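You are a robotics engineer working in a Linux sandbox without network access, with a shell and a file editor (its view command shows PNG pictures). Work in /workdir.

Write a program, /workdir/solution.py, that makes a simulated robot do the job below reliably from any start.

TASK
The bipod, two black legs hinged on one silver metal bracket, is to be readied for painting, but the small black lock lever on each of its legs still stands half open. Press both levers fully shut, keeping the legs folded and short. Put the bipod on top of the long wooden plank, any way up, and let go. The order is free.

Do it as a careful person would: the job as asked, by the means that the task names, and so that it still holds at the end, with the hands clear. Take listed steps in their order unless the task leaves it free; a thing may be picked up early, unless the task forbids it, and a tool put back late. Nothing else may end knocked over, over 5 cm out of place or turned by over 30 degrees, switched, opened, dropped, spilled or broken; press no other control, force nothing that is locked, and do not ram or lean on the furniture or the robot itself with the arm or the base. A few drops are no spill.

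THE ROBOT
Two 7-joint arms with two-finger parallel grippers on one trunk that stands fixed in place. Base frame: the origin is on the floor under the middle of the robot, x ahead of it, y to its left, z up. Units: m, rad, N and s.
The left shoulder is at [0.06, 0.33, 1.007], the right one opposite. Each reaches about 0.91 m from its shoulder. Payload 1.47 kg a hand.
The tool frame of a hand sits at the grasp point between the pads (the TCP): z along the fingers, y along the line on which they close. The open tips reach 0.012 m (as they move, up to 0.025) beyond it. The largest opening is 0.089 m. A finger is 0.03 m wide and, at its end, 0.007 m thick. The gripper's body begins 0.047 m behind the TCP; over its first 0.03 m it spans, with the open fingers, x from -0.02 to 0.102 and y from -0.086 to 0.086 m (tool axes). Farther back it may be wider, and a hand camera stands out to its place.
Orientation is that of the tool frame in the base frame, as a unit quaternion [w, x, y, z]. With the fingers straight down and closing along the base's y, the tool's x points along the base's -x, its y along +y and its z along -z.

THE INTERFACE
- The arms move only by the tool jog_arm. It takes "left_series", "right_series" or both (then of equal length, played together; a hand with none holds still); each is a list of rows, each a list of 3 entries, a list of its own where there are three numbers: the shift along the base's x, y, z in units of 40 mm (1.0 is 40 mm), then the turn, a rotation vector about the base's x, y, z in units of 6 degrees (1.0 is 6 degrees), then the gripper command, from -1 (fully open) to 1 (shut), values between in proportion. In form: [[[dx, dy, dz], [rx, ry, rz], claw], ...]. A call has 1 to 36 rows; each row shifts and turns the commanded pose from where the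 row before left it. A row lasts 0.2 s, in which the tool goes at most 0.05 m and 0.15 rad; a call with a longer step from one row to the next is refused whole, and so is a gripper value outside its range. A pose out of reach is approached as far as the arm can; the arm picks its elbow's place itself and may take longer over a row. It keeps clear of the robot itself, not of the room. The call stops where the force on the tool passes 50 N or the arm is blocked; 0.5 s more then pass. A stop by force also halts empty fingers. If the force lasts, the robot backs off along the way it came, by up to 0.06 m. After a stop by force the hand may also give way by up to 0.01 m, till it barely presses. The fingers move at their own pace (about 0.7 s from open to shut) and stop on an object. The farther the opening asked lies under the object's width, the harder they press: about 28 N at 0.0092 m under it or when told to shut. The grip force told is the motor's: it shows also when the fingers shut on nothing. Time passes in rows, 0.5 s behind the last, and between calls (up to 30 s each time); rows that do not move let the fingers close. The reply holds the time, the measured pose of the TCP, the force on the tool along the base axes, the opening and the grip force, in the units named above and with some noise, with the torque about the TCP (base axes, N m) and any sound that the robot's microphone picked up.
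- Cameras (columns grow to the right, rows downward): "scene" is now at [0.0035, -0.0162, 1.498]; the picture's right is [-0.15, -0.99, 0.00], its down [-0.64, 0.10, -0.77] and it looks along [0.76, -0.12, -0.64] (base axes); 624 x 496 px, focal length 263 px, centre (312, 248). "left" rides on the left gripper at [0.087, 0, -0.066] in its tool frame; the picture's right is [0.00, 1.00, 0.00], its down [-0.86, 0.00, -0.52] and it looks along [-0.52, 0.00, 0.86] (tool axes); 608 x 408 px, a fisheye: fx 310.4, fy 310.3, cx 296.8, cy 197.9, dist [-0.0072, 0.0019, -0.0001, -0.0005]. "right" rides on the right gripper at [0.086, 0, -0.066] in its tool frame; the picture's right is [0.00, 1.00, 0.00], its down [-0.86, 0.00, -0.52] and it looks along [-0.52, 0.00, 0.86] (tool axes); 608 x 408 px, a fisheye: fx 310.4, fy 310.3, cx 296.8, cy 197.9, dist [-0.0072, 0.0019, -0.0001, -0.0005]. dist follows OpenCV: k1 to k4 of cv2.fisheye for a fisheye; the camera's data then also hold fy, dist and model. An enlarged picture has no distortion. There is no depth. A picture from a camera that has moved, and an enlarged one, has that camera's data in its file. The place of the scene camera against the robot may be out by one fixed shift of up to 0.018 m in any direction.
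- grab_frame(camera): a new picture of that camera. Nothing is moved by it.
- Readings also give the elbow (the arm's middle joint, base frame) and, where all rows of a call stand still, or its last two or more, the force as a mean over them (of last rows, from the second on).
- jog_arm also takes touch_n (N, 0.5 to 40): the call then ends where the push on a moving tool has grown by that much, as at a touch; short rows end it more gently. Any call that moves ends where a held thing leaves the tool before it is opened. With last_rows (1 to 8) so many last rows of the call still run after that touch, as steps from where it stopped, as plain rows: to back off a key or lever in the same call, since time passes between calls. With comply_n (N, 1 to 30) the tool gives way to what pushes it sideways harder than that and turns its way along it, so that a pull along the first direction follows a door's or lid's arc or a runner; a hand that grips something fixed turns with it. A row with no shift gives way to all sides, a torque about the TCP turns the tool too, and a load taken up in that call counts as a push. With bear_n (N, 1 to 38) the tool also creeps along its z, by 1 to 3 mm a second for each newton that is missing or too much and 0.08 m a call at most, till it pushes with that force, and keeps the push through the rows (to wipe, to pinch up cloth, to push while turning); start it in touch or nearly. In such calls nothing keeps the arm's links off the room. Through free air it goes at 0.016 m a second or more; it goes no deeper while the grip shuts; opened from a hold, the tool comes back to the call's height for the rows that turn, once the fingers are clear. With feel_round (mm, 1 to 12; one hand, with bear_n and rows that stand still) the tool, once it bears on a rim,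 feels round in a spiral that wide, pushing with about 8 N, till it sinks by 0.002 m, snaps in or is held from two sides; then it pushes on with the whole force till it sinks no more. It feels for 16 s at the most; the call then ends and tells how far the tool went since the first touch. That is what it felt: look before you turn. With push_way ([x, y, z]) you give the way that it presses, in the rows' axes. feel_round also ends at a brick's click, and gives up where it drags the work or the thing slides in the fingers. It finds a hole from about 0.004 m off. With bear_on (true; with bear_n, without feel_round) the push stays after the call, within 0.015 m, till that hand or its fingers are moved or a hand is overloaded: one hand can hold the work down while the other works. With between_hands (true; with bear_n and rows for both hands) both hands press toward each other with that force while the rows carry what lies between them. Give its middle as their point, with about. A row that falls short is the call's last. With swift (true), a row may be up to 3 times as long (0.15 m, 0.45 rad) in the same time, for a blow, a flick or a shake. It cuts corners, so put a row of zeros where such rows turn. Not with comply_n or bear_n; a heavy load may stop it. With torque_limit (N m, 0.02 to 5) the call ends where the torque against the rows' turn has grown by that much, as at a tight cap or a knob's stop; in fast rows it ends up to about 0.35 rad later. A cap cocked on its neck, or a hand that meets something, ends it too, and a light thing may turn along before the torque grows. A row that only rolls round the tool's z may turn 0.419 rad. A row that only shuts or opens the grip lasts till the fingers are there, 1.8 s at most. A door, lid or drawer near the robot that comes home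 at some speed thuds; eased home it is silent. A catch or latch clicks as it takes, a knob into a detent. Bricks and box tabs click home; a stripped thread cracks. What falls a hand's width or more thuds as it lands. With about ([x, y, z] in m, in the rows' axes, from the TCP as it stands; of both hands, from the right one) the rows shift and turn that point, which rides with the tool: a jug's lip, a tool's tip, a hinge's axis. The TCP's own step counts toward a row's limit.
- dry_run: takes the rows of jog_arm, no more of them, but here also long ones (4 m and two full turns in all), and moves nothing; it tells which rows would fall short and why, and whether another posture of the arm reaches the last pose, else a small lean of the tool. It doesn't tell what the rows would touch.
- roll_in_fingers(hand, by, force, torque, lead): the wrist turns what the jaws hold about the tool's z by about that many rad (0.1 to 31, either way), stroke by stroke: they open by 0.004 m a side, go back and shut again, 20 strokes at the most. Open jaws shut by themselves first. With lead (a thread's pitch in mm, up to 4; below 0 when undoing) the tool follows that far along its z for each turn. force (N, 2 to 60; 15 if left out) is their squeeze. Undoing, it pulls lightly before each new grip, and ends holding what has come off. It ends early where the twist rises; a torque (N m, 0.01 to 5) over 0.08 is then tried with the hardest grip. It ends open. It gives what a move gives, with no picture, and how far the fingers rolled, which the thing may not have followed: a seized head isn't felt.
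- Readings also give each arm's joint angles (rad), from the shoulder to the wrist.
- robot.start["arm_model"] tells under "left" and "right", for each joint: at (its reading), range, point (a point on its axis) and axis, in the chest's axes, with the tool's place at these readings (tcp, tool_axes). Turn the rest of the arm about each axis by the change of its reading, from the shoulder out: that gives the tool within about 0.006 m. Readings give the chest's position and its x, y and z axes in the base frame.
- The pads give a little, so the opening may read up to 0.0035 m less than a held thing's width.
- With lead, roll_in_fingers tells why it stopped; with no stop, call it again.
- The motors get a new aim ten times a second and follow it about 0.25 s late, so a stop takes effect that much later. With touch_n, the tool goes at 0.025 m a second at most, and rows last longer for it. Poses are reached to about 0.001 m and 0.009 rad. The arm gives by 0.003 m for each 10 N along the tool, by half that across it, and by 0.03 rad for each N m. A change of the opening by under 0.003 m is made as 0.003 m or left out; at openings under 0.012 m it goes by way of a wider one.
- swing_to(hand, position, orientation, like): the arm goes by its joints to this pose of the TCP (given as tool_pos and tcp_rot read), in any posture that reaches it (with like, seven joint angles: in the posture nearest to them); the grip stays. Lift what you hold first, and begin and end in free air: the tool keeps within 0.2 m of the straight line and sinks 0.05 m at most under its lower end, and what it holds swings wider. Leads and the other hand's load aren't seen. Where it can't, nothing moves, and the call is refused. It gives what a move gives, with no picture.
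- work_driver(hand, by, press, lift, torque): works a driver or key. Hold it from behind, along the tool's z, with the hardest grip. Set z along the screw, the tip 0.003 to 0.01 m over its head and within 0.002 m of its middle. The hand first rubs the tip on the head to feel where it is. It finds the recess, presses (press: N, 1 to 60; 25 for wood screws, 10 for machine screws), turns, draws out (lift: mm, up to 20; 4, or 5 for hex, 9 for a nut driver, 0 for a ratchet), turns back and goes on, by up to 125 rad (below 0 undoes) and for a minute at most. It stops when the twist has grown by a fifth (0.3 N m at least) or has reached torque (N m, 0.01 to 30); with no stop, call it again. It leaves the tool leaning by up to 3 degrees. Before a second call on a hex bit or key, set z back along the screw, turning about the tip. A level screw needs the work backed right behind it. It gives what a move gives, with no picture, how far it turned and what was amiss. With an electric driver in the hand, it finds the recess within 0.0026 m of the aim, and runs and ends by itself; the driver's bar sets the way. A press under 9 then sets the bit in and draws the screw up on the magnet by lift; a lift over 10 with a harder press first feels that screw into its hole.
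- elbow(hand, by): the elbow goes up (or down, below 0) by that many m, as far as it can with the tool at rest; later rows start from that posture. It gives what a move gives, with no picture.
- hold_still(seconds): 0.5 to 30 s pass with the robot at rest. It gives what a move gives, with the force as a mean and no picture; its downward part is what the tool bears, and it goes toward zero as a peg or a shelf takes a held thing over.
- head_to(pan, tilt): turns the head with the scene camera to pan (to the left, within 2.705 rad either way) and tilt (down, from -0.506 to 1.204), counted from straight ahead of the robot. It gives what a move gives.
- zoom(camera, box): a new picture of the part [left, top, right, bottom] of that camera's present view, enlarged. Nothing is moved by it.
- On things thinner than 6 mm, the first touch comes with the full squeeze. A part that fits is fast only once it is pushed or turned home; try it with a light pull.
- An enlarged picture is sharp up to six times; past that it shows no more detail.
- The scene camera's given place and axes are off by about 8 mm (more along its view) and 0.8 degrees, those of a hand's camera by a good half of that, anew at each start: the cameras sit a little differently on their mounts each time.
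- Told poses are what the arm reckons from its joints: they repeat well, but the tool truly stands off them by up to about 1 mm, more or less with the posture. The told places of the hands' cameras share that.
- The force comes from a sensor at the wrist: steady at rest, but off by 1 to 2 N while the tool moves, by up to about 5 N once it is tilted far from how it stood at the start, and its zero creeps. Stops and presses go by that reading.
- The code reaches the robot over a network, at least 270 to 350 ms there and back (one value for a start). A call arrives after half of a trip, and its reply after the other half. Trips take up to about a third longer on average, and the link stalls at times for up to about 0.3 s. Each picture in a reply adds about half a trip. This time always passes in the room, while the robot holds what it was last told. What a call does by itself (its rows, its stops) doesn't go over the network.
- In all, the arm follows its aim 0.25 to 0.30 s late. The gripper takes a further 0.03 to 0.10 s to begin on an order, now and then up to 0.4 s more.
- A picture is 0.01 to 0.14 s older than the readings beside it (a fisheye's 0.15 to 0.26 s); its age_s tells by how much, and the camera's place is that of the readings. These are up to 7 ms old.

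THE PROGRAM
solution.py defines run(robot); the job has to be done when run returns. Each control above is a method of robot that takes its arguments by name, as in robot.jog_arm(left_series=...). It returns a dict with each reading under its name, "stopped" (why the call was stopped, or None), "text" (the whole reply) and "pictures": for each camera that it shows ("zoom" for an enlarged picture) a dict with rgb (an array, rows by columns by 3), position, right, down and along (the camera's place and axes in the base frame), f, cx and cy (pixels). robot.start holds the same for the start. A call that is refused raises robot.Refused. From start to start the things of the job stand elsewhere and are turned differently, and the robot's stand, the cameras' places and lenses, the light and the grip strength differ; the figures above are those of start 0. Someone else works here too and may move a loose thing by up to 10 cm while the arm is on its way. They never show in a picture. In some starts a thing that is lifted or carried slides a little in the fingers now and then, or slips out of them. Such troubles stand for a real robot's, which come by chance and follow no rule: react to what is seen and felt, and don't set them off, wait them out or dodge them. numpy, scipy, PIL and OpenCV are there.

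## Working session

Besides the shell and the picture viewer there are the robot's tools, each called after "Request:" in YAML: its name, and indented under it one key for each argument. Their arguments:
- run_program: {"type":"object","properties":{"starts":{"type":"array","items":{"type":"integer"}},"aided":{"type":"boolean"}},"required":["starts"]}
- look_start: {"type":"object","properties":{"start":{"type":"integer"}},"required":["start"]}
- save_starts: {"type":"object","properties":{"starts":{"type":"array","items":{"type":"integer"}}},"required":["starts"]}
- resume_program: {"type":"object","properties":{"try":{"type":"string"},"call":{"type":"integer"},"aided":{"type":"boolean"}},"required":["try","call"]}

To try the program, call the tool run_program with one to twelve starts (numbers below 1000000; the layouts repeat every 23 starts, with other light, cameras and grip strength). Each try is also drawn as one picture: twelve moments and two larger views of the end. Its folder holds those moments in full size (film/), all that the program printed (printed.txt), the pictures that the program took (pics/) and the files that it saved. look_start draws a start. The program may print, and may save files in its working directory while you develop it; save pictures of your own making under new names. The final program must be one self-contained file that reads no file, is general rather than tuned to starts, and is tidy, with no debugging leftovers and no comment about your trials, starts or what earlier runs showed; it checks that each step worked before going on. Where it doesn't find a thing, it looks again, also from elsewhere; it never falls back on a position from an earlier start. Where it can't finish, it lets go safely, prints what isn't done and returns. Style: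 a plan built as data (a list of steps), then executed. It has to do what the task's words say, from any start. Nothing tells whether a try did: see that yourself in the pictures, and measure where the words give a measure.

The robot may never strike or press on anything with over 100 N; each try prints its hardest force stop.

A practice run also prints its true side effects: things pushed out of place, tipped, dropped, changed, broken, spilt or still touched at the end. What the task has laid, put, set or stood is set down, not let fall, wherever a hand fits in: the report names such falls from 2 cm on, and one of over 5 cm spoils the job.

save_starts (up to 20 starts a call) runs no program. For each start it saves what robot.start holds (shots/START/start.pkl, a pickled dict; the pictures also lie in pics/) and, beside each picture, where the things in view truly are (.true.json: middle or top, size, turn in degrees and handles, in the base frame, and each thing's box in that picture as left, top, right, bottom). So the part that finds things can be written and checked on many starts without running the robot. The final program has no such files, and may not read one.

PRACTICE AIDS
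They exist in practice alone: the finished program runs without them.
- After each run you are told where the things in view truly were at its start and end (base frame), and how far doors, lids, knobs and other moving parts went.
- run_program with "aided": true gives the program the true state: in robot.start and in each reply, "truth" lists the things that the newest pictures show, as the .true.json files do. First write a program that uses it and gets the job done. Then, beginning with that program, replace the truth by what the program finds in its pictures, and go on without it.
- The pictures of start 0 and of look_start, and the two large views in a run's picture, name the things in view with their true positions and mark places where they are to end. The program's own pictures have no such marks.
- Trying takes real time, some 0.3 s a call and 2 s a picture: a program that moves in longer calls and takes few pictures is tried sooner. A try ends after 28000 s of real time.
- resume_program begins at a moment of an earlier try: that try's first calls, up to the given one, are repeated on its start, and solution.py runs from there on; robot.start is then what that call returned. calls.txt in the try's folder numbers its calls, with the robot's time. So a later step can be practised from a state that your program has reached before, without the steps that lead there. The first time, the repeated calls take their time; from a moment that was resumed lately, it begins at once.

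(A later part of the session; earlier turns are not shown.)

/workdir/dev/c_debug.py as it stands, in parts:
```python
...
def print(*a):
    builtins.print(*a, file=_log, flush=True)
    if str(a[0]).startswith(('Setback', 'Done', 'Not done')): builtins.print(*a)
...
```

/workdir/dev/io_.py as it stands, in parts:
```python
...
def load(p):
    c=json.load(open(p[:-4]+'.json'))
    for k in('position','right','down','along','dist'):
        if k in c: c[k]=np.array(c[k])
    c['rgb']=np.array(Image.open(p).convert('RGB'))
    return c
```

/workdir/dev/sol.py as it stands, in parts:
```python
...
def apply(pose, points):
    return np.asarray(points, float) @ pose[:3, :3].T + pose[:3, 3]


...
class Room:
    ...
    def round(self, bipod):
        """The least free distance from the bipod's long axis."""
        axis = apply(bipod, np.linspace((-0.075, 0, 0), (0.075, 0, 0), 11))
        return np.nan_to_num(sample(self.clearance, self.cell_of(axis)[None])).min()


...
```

Request:
run_program:
  starts: [69,73,80,79]
  aided: true

```text
start 69: the program ran to its end; ended at 400 s after 199 calls; force stops 0; side effects: none; picture: runs/015_start69/film.png
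truly, at the start (base frame, m): left leg lock lever middle [0.657, 0.269, 0.825], turned to 45.0 degrees (shut 0.0, open 80.0); right leg lock lever middle [0.67, 0.23, 0.833], turned to 45.0 degrees (shut 0.0, open 80.0); bipod middle [0.761, 0.29, 0.82], turned 25.0 degrees; length of timber middle [0.582, -0.166, 0.819], turned -67.0 degrees; left swivel foot middle [0.62, 0.24, 0.813], turned to -7.7 degrees (shut -32.0, open 32.0); right swivel foot middle [0.628, 0.212, 0.815], turned to 26.5 degrees (shut -32.0, open 32.0); left inner leg tube middle [0.688, 0.271, 0.814], slid to -0.0 (shut 0.0, open 0.085); left bipod leg middle [0.695, 0.274, 0.814], turned to -0.1 degrees (shut 0.0, open 90.0); right inner leg tube middle [0.694, 0.245, 0.816], slid to -0.0 (shut 0.0, open 0.085); right bipod leg middle [0.702, 0.249, 0.817], turned to -0.1 degrees (shut 0.0, open 90.0)
truly, at the end (base frame, m): left leg lock lever middle [0.685, -0.192, 0.825], turned to -0.0 degrees (shut 0.0, open 80.0); right leg lock lever middle [0.721, -0.182, 0.823], turned to -0.0 degrees (shut 0.0, open 80.0); bipod middle [0.662, -0.089, 0.823], turned 114.0 degrees; length of timber middle [0.582, -0.166, 0.819], turned -67.0 degrees; left swivel foot middle [0.709, -0.231, 0.812], turned to -27.7 degrees (shut -32.0, open 32.0); left ball joint middle [0.707, -0.227, 0.811], turned to -1.2 degrees (shut -30.0, open 30.0); left inner leg tube middle [0.68, -0.162, 0.815], slid to 0.0 (shut 0.0, open 0.085); left bipod leg middle [0.677, -0.155, 0.816], turned to -3.0 degrees (shut 0.0, open 90.0); right ball joint middle [0.733, -0.222, 0.811], turned to 29.0 degrees (shut -30.0, open 30.0); right swivel foot middle [0.736, -0.224, 0.813], turned to -31.7 degrees (shut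 -32.0, open 32.0); right inner leg tube middle [0.704, -0.157, 0.813], slid to 0.0 (shut 0.0, open 0.085); right bipod leg middle [0.7, -0.149, 0.814], turned to -3.0 degrees (shut 0.0, open 90.0); silver pivot screw middle [0.648, -0.09, 0.82], turned to 1620.0 degrees (shut 0.0, open 1720.0); lock-on button middle [0.925, -0.242, 0.852], slid to -0.0 (shut 0.0, open 0.003); drill trigger middle [0.935, -0.265, 0.832], slid to -0.0 (shut 0.0, open 0.009); direction switch middle [0.953, -0.25, 0.836], slid to 0.0 (shut 0.0, open 0.008)
truly, parts that move: left leg lock lever turns from 0 (shut) to 80 (open) degrees: 45 at the start, -0 to 45 on the way, -0 at the end; right leg lock lever turns from 0 (shut) to 80 (open) degrees: 45 at the start, -0 to 45 on the way, -0 at the end; left swivel foot turns from -32 (shut) to 32 (open) degrees: -7.7 at the start, -32 to -7.7 on the way, -27.7 at the end; right swivel foot turns from -32 (shut) to 32 (open) degrees: 26.5 at the start, -32 to 26.5 on the way, -31.7 at the end; left inner leg tube slides from 0 (shut) to 85 (open) mm: -0 at the start, -0 to -0 on the way, 0 at the end; left bipod leg turns from 0 (shut) to 90 (open) degrees: -0.1 at the start, -3 to -0.1 on the way, -3 at the end; right inner leg tube slides from 0 (shut) to 85 (open) mm: -0 at the start, -0 to -0 on the way, 0 at the end; right bipod leg turns from 0 (shut) to 90 (open) degrees: -0.1 at the start, -3 to 11.4 on the way, -3 at the end
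Done? drop 0 (-0.053 -0.070 -0.012 yaw -173 roll -27 pitch -7) lbl=-2.9 -0.0 llll=-0.0 rbl=11.4 -0.0 rlll=-0.0
Done?   drag (0, 0) (-0.051 -0.094 -0.016 yaw -163 roll -19 pitch -4) lbl=-2.9 -0.0 llll=-0.0 rbl=6.3 -0.0 rlll=-0.0
Done? drop 1 (-0.026 -0.078 -0.014 yaw -169 roll -66 pitch -1) lbl=-3.0 0.0 llll=0.4 rbl=-2.9 0.0 rlll=-0.0
Done?   drag (0, 0) (-0.026 -0.083 -0.014 yaw -170 roll -66 pitch -1) lbl=-3.0 0.0 llll=0.3 rbl=-3.0 0.0 rlll=-0.0
Done? drop 2 (0.003 -0.098 -0.014 yaw -178 roll 179 pitch 3) lbl=-2.8 -0.0 llll=0.1 rbl=-3.0 0.0 rlll=0.0
Done? drop 3 (-0.015 -0.116 -0.024 yaw -173 roll 4 pitch 2) lbl=-1.4 -0.0 llll=0.1 rbl=-3.0 0.0 rlll=0.0
Done? drop 4 (-0.013 -0.092 -0.023 yaw -180 roll 8 pitch 3) lbl=-2.8 -0.0 llll=0.0 rbl=-3.0 0.0 rlll=-0.0
Done?   drag (0, 0) (-0.013 -0.125 -0.025 yaw -177 roll 3 pitch 2) lbl=-1.1 0.0 llll=0.0 rbl=-3.0 0.0 rlll=-0.0
Done? drop 5 (-0.034 -0.071 -0.023 yaw 3 roll 9 pitch 3) lbl=-3.0 0.0 llll=-0.0 rbl=-3.0 0.0 rlll=-0.0
Done?   drag (0, 0) (-0.035 -0.103 -0.023 yaw -0 roll 9 pitch 3) lbl=-3.0 0.0 llll=-0.0 rbl=-3.0 0.0 rlll=-0.0

start 73: the program ran to its end; ended at 356 s after 212 calls; force stops 0; side effects: none; picture: runs/015_start73/film.png
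truly, at the start (base frame, m): left leg lock lever middle [0.826, 0.358, 0.825], turned to 45.0 degrees (shut 0.0, open 80.0); right leg lock lever middle [0.83, 0.399, 0.833], turned to 45.0 degrees (shut 0.0, open 80.0); bipod middle [0.722, 0.381, 0.82], turned -179.0 degrees; length of timber middle [0.674, -0.015, 0.819], turned -179.0 degrees; spare rubber foot middle [0.735, 0.525, 0.808], turned -50.0 degrees; spare rubber foot middle [0.75, 0.485, 0.808], turned -90.0 degrees; right bipod leg middle [0.791, 0.394, 0.817], turned to -0.1 degrees (shut 0.0, open 90.0); left bipod leg middle [0.788, 0.369, 0.814], turned to -0.1 degrees (shut 0.0, open 90.0); marker pen middle [0.73, 0.67, 0.809], turned -78.0 degrees; right inner leg tube middle [0.8, 0.395, 0.816], slid to -0.0 (shut 0.0, open 0.085)
truly, at the end (base frame, m): left leg lock lever middle [0.715, 0.049, 0.856], turned to -0.0 degrees (shut 0.0, open 80.0); right leg lock lever middle [0.729, 0.069, 0.813], turned to 0.0 degrees (shut 0.0, open 80.0); bipod middle [0.625, 0.097, 0.828], turned 153.0 degrees; length of timber middle [0.674, -0.015, 0.819], turned -179.0 degrees; left bipod leg middle [0.679, 0.06, 0.845], turned to -2.8 degrees (shut 0.0, open 90.0); silver pivot screw middle [0.618, 0.095, 0.841], turned to 1620.0 degrees (shut 0.0, open 1720.0); left inner leg tube middle [0.685, 0.055, 0.845], slid to 0.0 (shut 0.0, open 0.085); right bipod leg middle [0.69, 0.071, 0.817], turned to 8.8 degrees (shut 0.0, open 90.0); right inner leg tube middle [0.698, 0.067, 0.817], slid to -0.0 (shut 0.0, open 0.085); left swivel foot middle [0.75, 0.018, 0.851], turned to -28.2 degrees (shut -32.0, open 32.0); right ball joint middle [0.765, 0.045, 0.816], turned to 15.0 degrees (shut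 -30.0, open 30.0); right swivel foot middle [0.769, 0.045, 0.815], turned to -18.9 degrees (shut -32.0, open 32.0); lock-on button middle [0.875, -0.192, 0.852], slid to -0.0 (shut 0.0, open 0.003); drill trigger middle [0.885, -0.215, 0.832], slid to -0.0 (shut 0.0, open 0.009); corded drill middle [0.893, -0.25, 0.832], turned -62.0 degrees
truly, parts that move: left leg lock lever turns from 0 (shut) to 80 (open) degrees: 45 at the start, 0 to 45 on the way, -0 at the end; right leg lock lever turns from 0 (shut) to 80 (open) degrees: 45 at the start, -0 to 45 on the way, 0 at the end; right bipod leg turns from 0 (shut) to 90 (open) degrees: -0.1 at the start, -3 to 8.8 on the way, 8.8 at the end; left bipod leg turns from 0 (shut) to 90 (open) degrees: -0.1 at the start, -3 to -0.1 on the way, -2.8 at the end; right inner leg tube slides from 0 (shut) to 85 (open) mm: -0 at the start, -0 to -0 on the way, -0 at the end; gold pivot screw turns from 0 (shut) to 1720 (open) degrees: -0 at the start, -0 to -0 on the way, 0 at the end; silver pivot screw turns from 0 (shut) to 1720 (open) degrees: 1620 at the start, 1620 to 1620 on the way, 1620 at the end; left inner leg tube slides from 0 (shut) to 85 (open) mm: -0 at the start, -0 to -0 on the way, 0 at the end
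Done? drop 0 (0.126 0.397 -0.023 yaw 178 roll -3 pitch 1) lbl=-2.7 0.0 llll=0.0 rbl=-2.2 -0.0 rlll=-0.0
Done? drop 1 (0.036 0.202 -0.023 yaw 175 roll -1 pitch 1) lbl=-2.1 0.0 llll=0.0 rbl=-2.4 0.0 rlll=-0.0
Done? drop 2 (0.028 0.197 -0.024 yaw 170 roll -0 pitch 1) lbl=-2.3 -0.0 llll=0.0 rbl=-3.0 -0.0 rlll=-0.0
Done? drop 3 (0.032 0.191 -0.024 yaw 170 roll 5 pitch 2) lbl=-2.6 -0.0 llll=0.0 rbl=-3.0 0.0 rlll=0.0
Done? drop 4 (0.012 0.062 0.002 yaw 153 roll 28 pitch -10) lbl=-2.9 0.0 llll=-0.0 rbl=-2.2 0.0 rlll=-0.0
Done?   drag (0, 180) (0.016 0.076 -0.008 yaw 155 roll 70 pitch -2) lbl=-2.9 -0.0 llll=-0.0 rbl=8.5 0.0 rlll=0.0
Done?   drag (0, 180) (0.016 0.076 -0.008 yaw 155 roll 70 pitch -2) lbl=-2.9 -0.0 llll=-0.0 rbl=8.6 0.0 rlll=0.0
Done?   drag (0, 180) (0.016 0.076 -0.009 yaw 155 roll 70 pitch -2) lbl=-2.8 -0.0 llll=-0.0 rbl=8.6 0.0 rlll=0.0
Done? drop 5 (0.016 0.076 -0.009 yaw 155 roll 70 pitch -2) lbl=-2.8 -0.0 llll=-0.0 rbl=8.6 0.0 rlll=0.0
Done?   drag (0, 180) (0.016 0.076 -0.009 yaw 155 roll 70 pitch -2) lbl=-2.8 0.0 llll=-0.0 rbl=8.7 0.0 rlll=0.0
Done?   drag (0, 180) (0.016 0.076 -0.009 yaw 155 roll 70 pitch -2) lbl=-2.8 0.0 llll=-0.0 rbl=8.7 0.0 rlll=0.0
Done?   drag (0, 180) (0.016 0.076 -0.009 yaw 155 roll 70 pitch -1) lbl=-2.8 0.0 llll=-0.0 rbl=8.8 -0.0 rlll=0.0

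start 80: the program ran to its end; ended at 320 s after 169 calls; force stops 0; side effects: none; picture: runs/015_start80/film.png
truly, at the start (base frame, m): left leg lock lever middle [0.641, 0.262, 0.825], turned to 45.0 degrees (shut 0.0, open 80.0); right leg lock lever middle [0.665, 0.228, 0.833], turned to 45.0 degrees (shut 0.0, open 80.0); bipod middle [0.734, 0.314, 0.82], turned 42.0 degrees; length of timber middle [0.744, 0.049, 0.819], turned -144.0 degrees; left swivel foot middle [0.614, 0.223, 0.813], turned to -7.7 degrees (shut -32.0, open 32.0); right swivel foot middle [0.63, 0.199, 0.815], turned to 26.5 degrees (shut -32.0, open 32.0); left inner leg tube middle [0.67, 0.273, 0.814], slid to -0.0 (shut 0.0, open 0.085); left bipod leg middle [0.676, 0.279, 0.814], turned to -0.1 degrees (shut 0.0, open 90.0); right inner leg tube middle [0.684, 0.251, 0.816], slid to -0.0 (shut 0.0, open 0.085); right bipod leg middle [0.69, 0.257, 0.817], turned to -0.1 degrees (shut 0.0, open 90.0); spare rubber foot middle [0.735, 0.475, 0.808], turned -50.0 degrees; spare rubber foot middle [0.75, 0.435, 0.808], turned -90.0 degrees
truly, at the end (base frame, m): left leg lock lever middle [0.69, 0.115, 0.825], turned to -0.0 degrees (shut 0.0, open 80.0); right leg lock lever middle [0.671, 0.148, 0.825], turned to -0.0 degrees (shut 0.0, open 80.0); bipod middle [0.593, 0.071, 0.823], turned -144.0 degrees; length of timber middle [0.744, 0.048, 0.819], turned -144.0 degrees; silver pivot screw middle [0.598, 0.057, 0.821], turned to 1620.0 degrees (shut 0.0, open 1720.0); left bipod leg middle [0.655, 0.098, 0.816], turned to -3.0 degrees (shut 0.0, open 90.0); right bipod leg middle [0.643, 0.12, 0.816], turned to -1.5 degrees (shut 0.0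, open 90.0); left inner leg tube middle [0.661, 0.103, 0.816], slid to 0.0 (shut 0.0, open 0.085); right inner leg tube middle [0.651, 0.126, 0.815], slid to -0.0 (shut 0.0, open 0.085); left ball joint middle [0.719, 0.143, 0.811], turned to -6.5 degrees (shut -30.0, open 30.0); left swivel foot middle [0.722, 0.145, 0.813], turned to -31.4 degrees (shut -32.0, open 32.0); right ball joint middle [0.707, 0.169, 0.814], turned to 12.5 degrees (shut -30.0, open 30.0); right swivel foot middle [0.71, 0.172, 0.814], turned to -5.5 degrees (shut -32.0, open 32.0); spare rubber foot middle [0.75, 0.435, 0.808], turned -90.0 degrees
truly, parts that move: left leg lock lever turns from 0 (shut) to 80 (open) degrees: 45 at the start, -0 to 45 on the way, -0 at the end; right leg lock lever turns from 0 (shut) to 80 (open) degrees: 45 at the start, -0 to 45 on the way, -0 at the end; left swivel foot turns from -32 (shut) to 32 (open) degrees: -7.7 at the start, -32 to -7.7 on the way, -31.4 at the end; right swivel foot turns from -32 (shut) to 32 (open) degrees: 26.5 at the start, -10.6 to 26.5 on the way, -5.5 at the end; left inner leg tube slides from 0 (shut) to 85 (open) mm: -0 at the start, -0 to -0 on the way, 0 at the end; left bipod leg turns from 0 (shut) to 90 (open) degrees: -0.1 at the start, -3 to -0.1 on the way, -3 at the end; right inner leg tube slides from 0 (shut) to 85 (open) mm: -0 at the start, -0 to -0 on the way, -0 at the end; right bipod leg turns from 0 (shut) to 90 (open) degrees: -0.1 at the start, -3 to 1.9 on the way, -1.5 at the end
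Done? drop 0 (0.002 0.080 -0.023 yaw -6 roll -3 pitch 1) lbl=-2.7 -0.0 llll=0.0 rbl=-2.1 -0.0 rlll=-0.0
Done?   drag (0, 0) (0.001 0.113 -0.023 yaw -3 roll -3 pitch 1) lbl=-2.7 0.0 llll=0.0 rbl=-2.7 -0.0 rlll=-0.0
Done? drop 1 (-0.040 0.103 -0.023 yaw 0 roll -1 pitch 1) lbl=-1.9 0.0 llll=0.0 rbl=-2.0 -0.0 rlll=-0.0
Done? drop 2 (0.025 0.085 -0.014 yaw 12 roll -67 pitch -1) lbl=-2.8 -0.0 llll=0.0 rbl=-3.0 0.0 rlll=-0.0
Done? drop 3 (0.013 0.118 -0.015 yaw -12 roll 180 pitch 4) lbl=-2.9 -0.0 llll=0.0 rbl=-3.0 -0.0 rlll=0.0
Done? drop 4 (0.009 0.126 -0.024 yaw 6 roll -0 pitch 1) lbl=-2.3 -0.0 llll=0.0 rbl=-3.0 0.0 rlll=0.0
Done? drop 5 (-0.036 0.070 -0.022 yaw -177 roll 8 pitch 2) lbl=-3.0 0.0 llll=-0.0 rbl=-0.0 0.0 rlll=-0.0
Done?   drag (0, 180) (-0.037 0.104 -0.023 yaw -180 roll 7 pitch 2) lbl=-3.0 0.0 llll=-0.0 rbl=-1.5 -0.0 rlll=-0.0

start 79: the program ran to its end; ended at 719 s after 369 calls; force stops 0; side effects: none; picture: runs/015_start79/film.png
truly, at the start (base frame, m): left leg lock lever middle [0.718, 0.367, 0.825], turned to 45.0 degrees (shut 0.0, open 80.0); right leg lock lever middle [0.695, 0.334, 0.833], turned to 45.0 degrees (shut 0.0, open 80.0); bipod middle [0.798, 0.297, 0.82], turned -28.0 degrees; length of timber middle [0.781, -0.04, 0.819], turned 163.0 degrees; right swivel foot middle [0.656, 0.357, 0.815], turned to 26.5 degrees (shut -32.0, open 32.0); left swivel foot middle [0.673, 0.38, 0.813], turned to -7.7 degrees (shut -32.0, open 32.0)
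truly, at the end (base frame, m): left leg lock lever middle [0.807, 0.051, 0.818], turned to 0.1 degrees (shut 0.0, open 80.0); right leg lock lever middle [0.792, 0.022, 0.838], turned to -0.0 degrees (shut 0.0, open 80.0); bipod middle [0.899, 0.0, 0.826], turned -19.0 degrees; length of timber middle [0.781, -0.041, 0.819], turned 163.0 degrees; right swivel foot middle [0.748, 0.032, 0.826], turned to 15.6 degrees (shut -32.0, open 32.0); right ball joint middle [0.752, 0.033, 0.826], turned to 24.5 degrees (shut -30.0, open 30.0); left swivel foot middle [0.76, 0.053, 0.813], turned to -22.2 degrees (shut -32.0, open 32.0); left ball joint middle [0.763, 0.051, 0.811], turned to 5.5 degrees (shut -30.0, open 30.0); right inner leg tube middle [0.82, 0.012, 0.826], slid to -0.0 (shut 0.0, open 0.085); right bipod leg middle [0.829, 0.01, 0.826], turned to -3.0 degrees (shut 0.0, open 90.0); left inner leg tube middle [0.831, 0.03, 0.814], slid to 0.0 (shut 0.0, open 0.085); left bipod leg middle [0.839, 0.028, 0.814], turned to -2.8 degrees (shut 0.0, open 90.0); gold pivot screw middle [0.893, -0.019, 0.828], turned to 0.0 degrees (shut 0.0, open 1720.0); lock-on button middle [0.975, -0.242, 0.852], slid to -0.0 (shut 0.0, open 0.003); drill trigger middle [0.985, -0.265, 0.832], slid to -0.0 (shut 0.0, open 0.009); direction switch middle [1.003, -0.25, 0.836], slid to 0.0 (shut 0.0, open 0.008)
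truly, parts that move: left leg lock lever turns from 0 (shut) to 80 (open) degrees: 45 at the start, 0 to 45 on the way, 0.1 at the end; right leg lock lever turns from 0 (shut) to 80 (open) degrees: 45 at the start, -0 to 45 on the way, -0 at the end; right swivel foot turns from -32 (shut) to 32 (open) degrees: 26.5 at the start, 15.6 to 26.5 on the way, 15.6 at the end; left swivel foot turns from -32 (shut) to 32 (open) degrees: -7.7 at the start, -22.2 to -7.7 on the way, -22.2 at the end; drill trigger slides from 0 (shut) to 9 (open) mm: -0 at the start, -0 to -0 on the way, -0 at the end; direction switch slides from 0 (shut) to 8 (open) mm: 0 at the start, 0 to 0 on the way, 0 at the end; lock-on button slides from 0 (shut) to 3 (open) mm: -0 at the start, -0 to -0 on the way, -0 at the end; right inner leg tube slides from 0 (shut) to 85 (open) mm: -0 at the start, -0 to -0 on the way, -0 at the end
ne?   drag (45, 0) (-0.029 -0.066 -0.014 yaw -179 roll -67 pitch -2) lbl=-3.0 0.0 llll=0.2 rbl=-3.0 0.0 rlll=-0.0
Done?   drag (45, 0) (-0.029 -0.066 -0.014 yaw -179 roll -68 pitch -2) lbl=-3.0 0.0 llll=0.2 rbl=-3.0 0.0 rlll=-0.0
Done? drop 1 (-0.029 -0.066 -0.014 yaw -179 roll -68 pitch -2) lbl=-3.0 0.0 llll=0.2 rbl=-3.0 0.0 rlll=-0.0
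Done?   drag (45, 0) (-0.029 -0.066 -0.014 yaw -179 roll -67 pitch -2) lbl=-3.0 0.0 llll=0.1 rbl=-3.0 0.0 rlll=-0.0
Done?   drag (45, 0) (-0.029 -0.066 -0.014 yaw -179 roll -67 pitch -1) lbl=-3.0 0.0 llll=0.1 rbl=-3.0 0.0 rlll=-0.0
Done?   drag (45, 0) (-0.029 -0.066 -0.014 yaw -179 roll -67 pitch -1) lbl=-3.0 0.0 llll=0.1 rbl=-3.0 0.0 rlll=-0.0
Done? drop 2 (-0.029 -0.066 -0.014 yaw -179 roll -67 pitch -1) lbl=-3.0 0.0 llll=0.1 rbl=-3.0 0.0 rlll=-0.0
Done?   drag (45, 0) (-0.029 -0.068 -0.014 yaw 179 roll -67 pitch -1) lbl=-3.0 0.0 llll=0.1 rbl=-3.0 0.0 rlll=-0.0
Done?   drag (45, 0) (-0.029 -0.067 -0.014 yaw 180 roll -57 pitch -1) lbl=-2.9 0.0 llll=0.1 rbl=-3.0 0.0 rlll=-0.0
Done?   drag (45, 0) (-0.029 -0.067 -0.014 yaw 180 roll -55 pitch -1) lbl=-2.9 0.0 llll=0.1 rbl=-3.0 0.0 rlll=-0.0
Done? drop 3 (-0.029 -0.067 -0.014 yaw 180 roll -55 pitch -1) lbl=-2.9 0.0 llll=0.1 rbl=-3.0 0.0 rlll=-0.0
Done?   drag (45, 0) (-0.029 -0.067 -0.014 yaw 180 roll -54 pitch -0) lbl=-2.9 0.0 llll=0.1 rbl=-3.0 0.0 rlll=-0.0
Done?   drag (45, 0) (-0.029 -0.067 -0.014 yaw 180 roll -53 pitch -0) lbl=-2.9 0.0 llll=0.1 rbl=-3.0 0.0 rlll=-0.0
Done?   drag (45, 0) (-0.029 -0.067 -0.014 yaw 180 roll -53 pitch -0) lbl=-2.9 0.0 llll=0.1 rbl=-3.0 0.0 rlll=-0.0
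Done? drop 4 (-0.029 -0.067 -0.014 yaw 180 roll -53 pitch -0) lbl=-2.9 0.0 llll=0.1 rbl=-3.0 0.0 rlll=-0.0
Done?   drag (45, 0) (-0.029 -0.067 -0.014 yaw 180 roll -53 pitch -0) lbl=-2.9 0.0 llll=0.1 rbl=-3.0 0.0 rlll=-0.0
Done?   drag (45, 0) (-0.030 -0.072 -0.014 yaw 180 roll -66 pitch -1) lbl=-2.8 0.0 llll=0.1 rbl=-3.0 -0.0 rlll=-0.0
Done?   drag (45, 0) (-0.030 -0.072 -0.014 yaw 180 roll -66 pitch -1) lbl=-2.8 0.0 llll=0.1 rbl=-3.0 -0.0 rlll=-0.0
Done? drop 5 (-0.030 -0.072 -0.014 yaw 180 roll -66 pitch -1) lbl=-2.8 0.0 llll=0.1 rbl=-3.0 -0.0 rlll=-0.0
Done?   drag (45, 0) (-0.030 -0.072 -0.014 yaw 180 roll -66 pitch -1) lbl=-2.8 0.0 llll=0.1 rbl=-3.0 -0.0 rlll=-0.0
Done?   drag (45, 0) (-0.030 -0.072 -0.014 yaw 180 roll -66 pitch -1) lbl=-2.8 0.0 llll=0.1 rbl=-3.0 -0.0 rlll=-0.0
Done?   drag (45, 0) (-0.030 -0.071 -0.018 yaw 180 roll -26 pitch 1) lbl=-2.8 0.0 llll=0.1 rbl=-3.0 -0.0 rlll=-0.0
```

```bash
cd /workdir && grep -A3 -B2 'touch at' runs/015_start73/debug.txt | cut -c1-175 | sed 's/ q \[[^]]*\]//' | head -24; echo; grep -A3 -B2 'touch at' runs/015_start79/debug.txt | cut -c1-175 | sed 's/ q \[[^]]*\]//' | head -14; echo;  grep -A3 -B2 'touch at' runs/015_start69/debug.txt | cut -c1-175 | sed 's/ q \[[^]]*\]//' | sed -n 8,14p; ls runs/015_start*/study*.pkl | wc -l
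```

```text
    t204 l 15 rows -> (0.673 0.056 0.892 yaw -26 lean 0) w 0.0000 F [-0.4, 0.8, 0.3]  
    t208 l 22 rows -> (0.673 0.055 0.867 yaw -26 lean -0) w 0.0000 F [-0.7, 1.0, 0.8] stopped in row 19 (left hand): the force on the to
  touch at 0.004 over the axis
    t211 l 12 rows -> (0.673 0.090 0.853 yaw -26 lean -0) w 0.0000 F [-0.2, 0.7, -0.1]  
    t213 l 4 rows -> (0.672 0.090 0.925 yaw -26 lean -0) w 0.0000 F [0.0, 0.7, -0.2]  
    t215 l 5 rows -> (0.675 0.084 0.994 yaw -22 lean 20) w 0.0888 F [-0.8, 0.7, -0.3]  
--
    t230 l 15 rows -> (0.677 0.070 0.884 yaw -24 lean -0) w 0.0000 F [-0.2, 0.6, 0.3]  
    t232 l 22 rows -> (0.678 0.070 0.873 yaw -24 lean -0) w 0.0000 F [-0.4, 1.1, 0.9] stopped in row 11 (left hand): the force on the to
  touch at 0.019 over the axis
    t236 l 12 rows -> (0.676 0.104 0.851 yaw -24 lean 0) w 0.0000 F [-0.2, 0.5, 0.3]  
    t237 l 4 rows -> (0.675 0.104 0.925 yaw -24 lean 0) w 0.0000 F [-0.2, 0.4, -0.2]  
    t239 l 5 rows -> (0.679 0.098 0.982 yaw -20 lean 20) w 0.0884 F [0.0, 0.6, 0.1]  
--
    t254 l 14 rows -> (0.677 0.069 0.884 yaw -24 lean 0) w 0.0000 F [-0.2, 0.8, 0.4]  
    t257 l 22 rows -> (0.677 0.070 0.874 yaw -24 lean -0) w 0.0000 F [-0.4, 1.2, 1.3] stopped in row 10 (left hand): the force on the to
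  touch at 0.020 over the axis
    t260 l 12 rows -> (0.675 0.104 0.852 yaw -24 lean -0) w 0.0000 F [0.0, 0.8, 0.1]  
    t262 l 4 rows -> (0.676 0.104 0.926 yaw -24 lean 0) w 0.0000 F [-0.4, 0.8, -0.1]  
    t264 l 5 rows -> (0.678 0.099 0.982 yaw -20 lean 20) w 0.0888 F [0.0, 0.6, 0.1]  
--
    t289 l 15 rows -> (0.676 0.070 0.883 yaw -24 lean 0) w 0.0000 F [-0.1, 0.7, 0.3]  
    t292 l 22 rows -> (0.677 0.070 0.874 yaw -24 lean 0) w 0.0000 F [-0.4, 1.1, 1.4] stopped in row 11 (left hand): the force on the too
  touch at 0.020 over the axis

    t129 l 20 rows -> (0.832 0.011 0.883 yaw -16 lean 45) w 0.0000 F [-1.5, 1.6, -1.3]  
    t132 l 23 rows -> (0.833 0.011 0.870 yaw -16 lean 45) w 0.0000 F [-1.2, 1.7, -0.2] stopped in row 13 (left hand): the force on the t
  touch at 0.017 over the axis
    t135 l 12 rows -> (0.843 0.044 0.851 yaw -16 lean 45) w 0.0000 F [-1.3, 1.6, -1.2]  
    t137 l 5 rows -> (0.771 0.066 0.925 yaw -16 lean 45) w 0.0000 F [-1.6, 1.7, -1.5]  
    t139 l 4 rows -> (0.800 0.055 0.974 yaw -21 lean 30) w 0.0889 F [-0.8, 1.1, -0.9]  
--
    t155 l 20 rows -> (0.830 0.013 0.882 yaw -16 lean 45) w 0.0000 F [-1.4, 1.7, -1.0]  
    t159 l 22 rows -> (0.832 0.013 0.868 yaw -16 lean 45) w 0.0000 F [-0.8, 1.5, 0.2] stopped in row 14 (left hand): the force on the to
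  touch at 0.016 over the axis
    t162 l 12 rows -> (0.843 0.047 0.843 yaw -16 lean 45) w 0.0000 F [-1.6, 1.2, -0.9]  
    t164 l 5 rows -> (0.763 0.070 0.924 yaw -16 lean 45) w 0.0000 F [-1.6, 1.5, -1.4]  
    t166 l 4 rows -> (0.800 0.056 0.973 yaw -20 lean 30) w 0.0889 F [-1.0, 1.3, -0.9]  
--

    t181 r 15 rows -> (0.672 -0.168 0.878 yaw -55 lean -0) w 0.0000 F [0.4, -0.1, 0.1]  
    t185 r 22 rows -> (0.672 -0.168 0.865 yaw -55 lean -0) w 0.0000 F [0.2, 0.1, 0.9] stopped in row 12 (right hand): the force on the t
  touch at 0.017 over the axis
    t188 r 12 rows -> (0.704 -0.154 0.849 yaw -55 lean -0) w 0.0000 F [0.2, 0.0, 0.0]  
    t190 r 4 rows -> (0.704 -0.155 0.924 yaw -55 lean 0) w 0.0000 F [0.2, -0.2, 0.0]  
    t193 r 14 rows -> (0.682 -0.149 0.978 yaw 16 lean 20) w 0.0887 F [0.9, -0.1, -0.1]  
--
54
```

```bash
cd /workdir && cat > /tmp/v.py <<'E'
import pickle,cv2,numpy as np,glob
fs=['runs/015_start69/study01.pkl','runs/015_start69/study03.pkl','runs/015_start73/study05.pkl','runs/015_start73/study06.pkl','runs/015_start79/study01.pkl']
rows=[]
for f in fs:
    d=pickle.load(open(f,'rb'))
    rows.append(np.hstack([s['wide']['rgb'][:330,40:560,::-1] for s in d['shots']]))
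cv2.imwrite('/tmp/m.png',np.vstack(rows))
E
python3 /tmp/v.py
```

```text
(no output)
```

View /tmp/m.png

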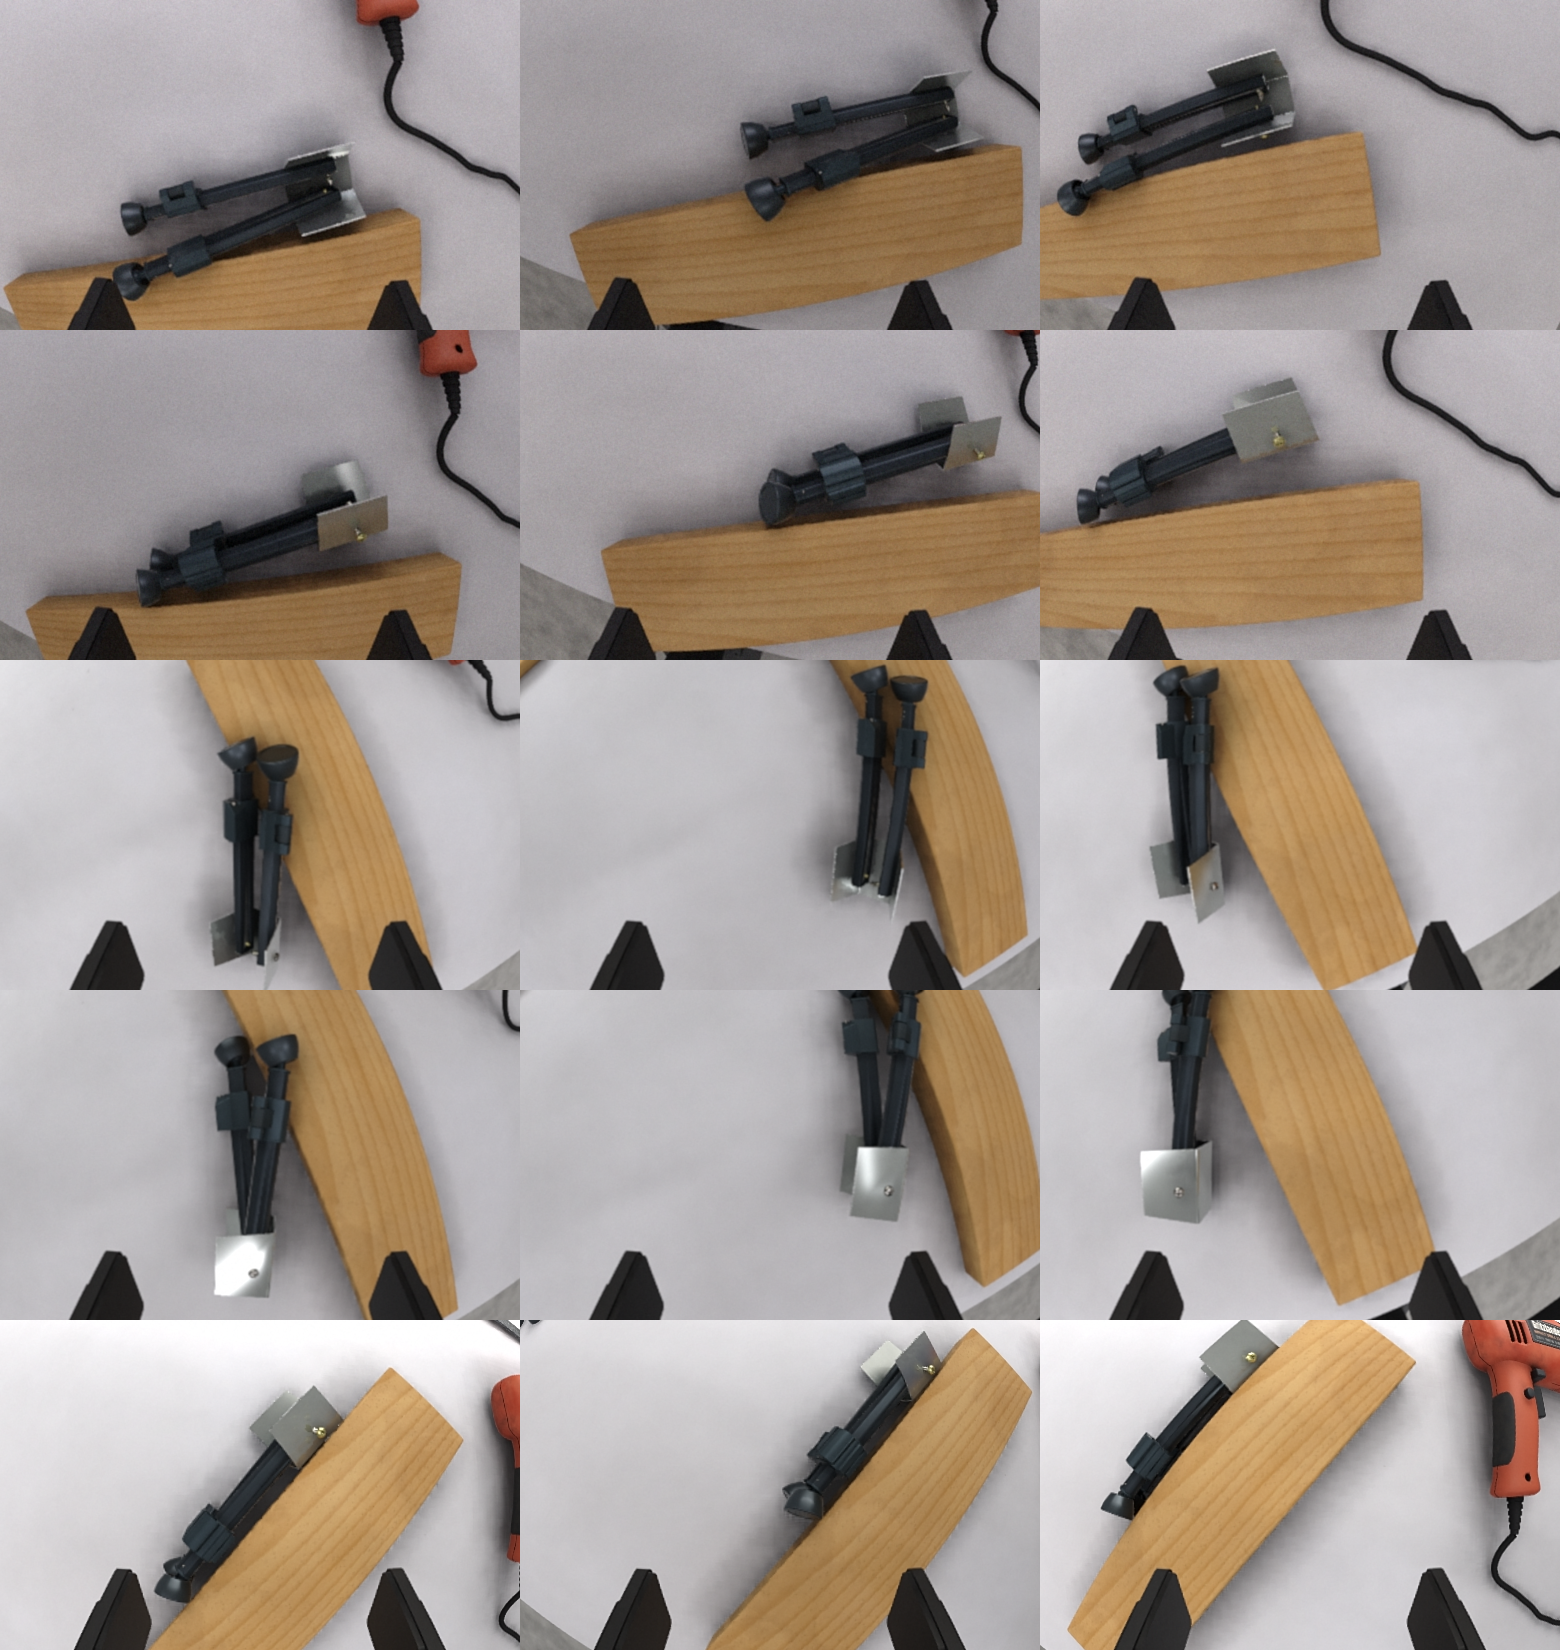

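```bash
cd /workdir && python3 - <<'E'
import pickle,numpy as np,sys
sys.path.insert(0,'dev')
from sol import *
d=pickle.load(open('runs/015_start80/study05.pkl','rb'))
P=d['pose'];I=np.linalg.inv(P)
for k in ('left bipod leg','right bipod leg'):
    t=d['truth'][k]; print({a:b for a,b in t.items() if a!='box'}); print((apply(I,t['pivot'])*1000).round(1), (I[:3,:3]@np.array(t['axis'])).round(3) if 'axis' in t else None)
d=pickle.load(open('runs/014_start46/sight%02d.pkl'%min(int(f[-6:-4]) for f in __import__('glob').glob('runs/014_start46/sight*.pkl')),'rb')); print(d.keys())
E
cat dev/mkset.py | head -40; cat dev/evalset.py | head -50; ls cache | head
```

```text
{'name': 'left bipod leg', 'centre': [0.695, 0.144, 0.824], 'handles': [[0.709, 0.15, 0.825]], 'moves': 'turns', 'axis': [0.37, -0.89, 0.26], 'pivot': [0.759, 0.173, 0.828], 'now': -2.9, 'shut_open': [0.0, 90.0]}
[76.7 11.9  0.2] [-0.006  0.966 -0.253]
{'name': 'right bipod leg', 'centre': [0.682, 0.164, 0.821], 'handles': [[0.695, 0.171, 0.823]], 'moves': 'turns', 'axis': [0.42, -0.87, -0.26], 'pivot': [0.746, 0.193, 0.828], 'now': -3.0, 'shut_open': [0.0, 90.0]}
[ 73.  -11.6  -0.2] [0.012 0.963 0.269]
dict_keys(['wide', 'zoom', 'tool', 'corr', 'pose', 'truth', 'plank'])
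from corpus import *
from multiprocessing import Pool
cv2.setNumThreads(1)
def one(s):
    out=f"/workdir/cache/set_{s['tag'].replace(':','_')}.pkl"
    if os.path.exists(out): return
    w=view(s,s['wide']); z=view(s,s['zooms'][0]); near=z.position+z.axes[2]*(0.83-z.position[2])/z.axes[2][2]
    r=spot_bipod(w,bipod_shape(dict.fromkeys(LEGS)),near,UPRIGHT)
    lv=[dict(left=a,right=b) for a,b in((False,False),(True,False),(True,True))]
    f,l=max(((fit_bipod(z,bipod_shape(l),g.pose,True),l) for g in r[:3] for l in lv),key=lambda t:t[0].support+contrast(z,bipod_shape(t[1]),t[0].pose))
    pickle.dump(dict(wide=load(s['wide']),zoom=load(s['zooms'][0]),tool=s['tool'],corr=s['corr'],pose=f.pose,levers=l),open(out,'wb'))
if __name__=='__main__':
    runs=[r for r in sorted(os.listdir('/workdir/runs')) if r[:3] in sys.argv[1:]]
    with Pool() as p:
        S=sum(p.map(sightings,runs),[]); p.map(one,S)
    print(len(S))
from corpus import *
from sol import *
from multiprocessing import Pool
cv2.setNumThreads(1)
def views(s): return [View(s[k],s['corr'],[apply(s['tool'],p) for p in gripper_parts(WIDE_OPEN)]) for k in ('wide','zoom')]
def one(f):
    s=pickle.load(open(f,'rb')); w,z=views(s); sh=bipod_shape(s['levers']); P=s['pose']; out=[]
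    for i,g in enumerate(spot_bipod(w,sh,P[:3,3]+(0.02,0.02,0),ALL_LIES)):
        if 'plank' in s and g.lie.ground!=BENCH and not over_plank(g.pose[:3,3],s['plank'],0.01): continue
        r=fit_bipod(z,sh,g.pose,g.lie)
        out.append((g.lie in UPRIGHT,i,g.support,r.support,apart(r.pose,P)*1000,np.degrees(askew(r.pose,P)),r.pose,apart(g.pose,P)*1000))
    return f.split('set_')[1][:-4],P,out
if __name__=='__main__':
    with Pool() as p: R=p.map(one,sorted(glob.glob('/workdir/cache/set_*.pkl')))
    pickle.dump(R,open('/workdir/cache/eval.pkl','wb'))
006_start0.pkl
007_start1.pkl
007_start3.pkl
007_start4.pkl
007_start6.pkl
008_start10.pkl
008_start2.pkl
008_start5.pkl
008_start7.pkl
008_start8.pkl
```

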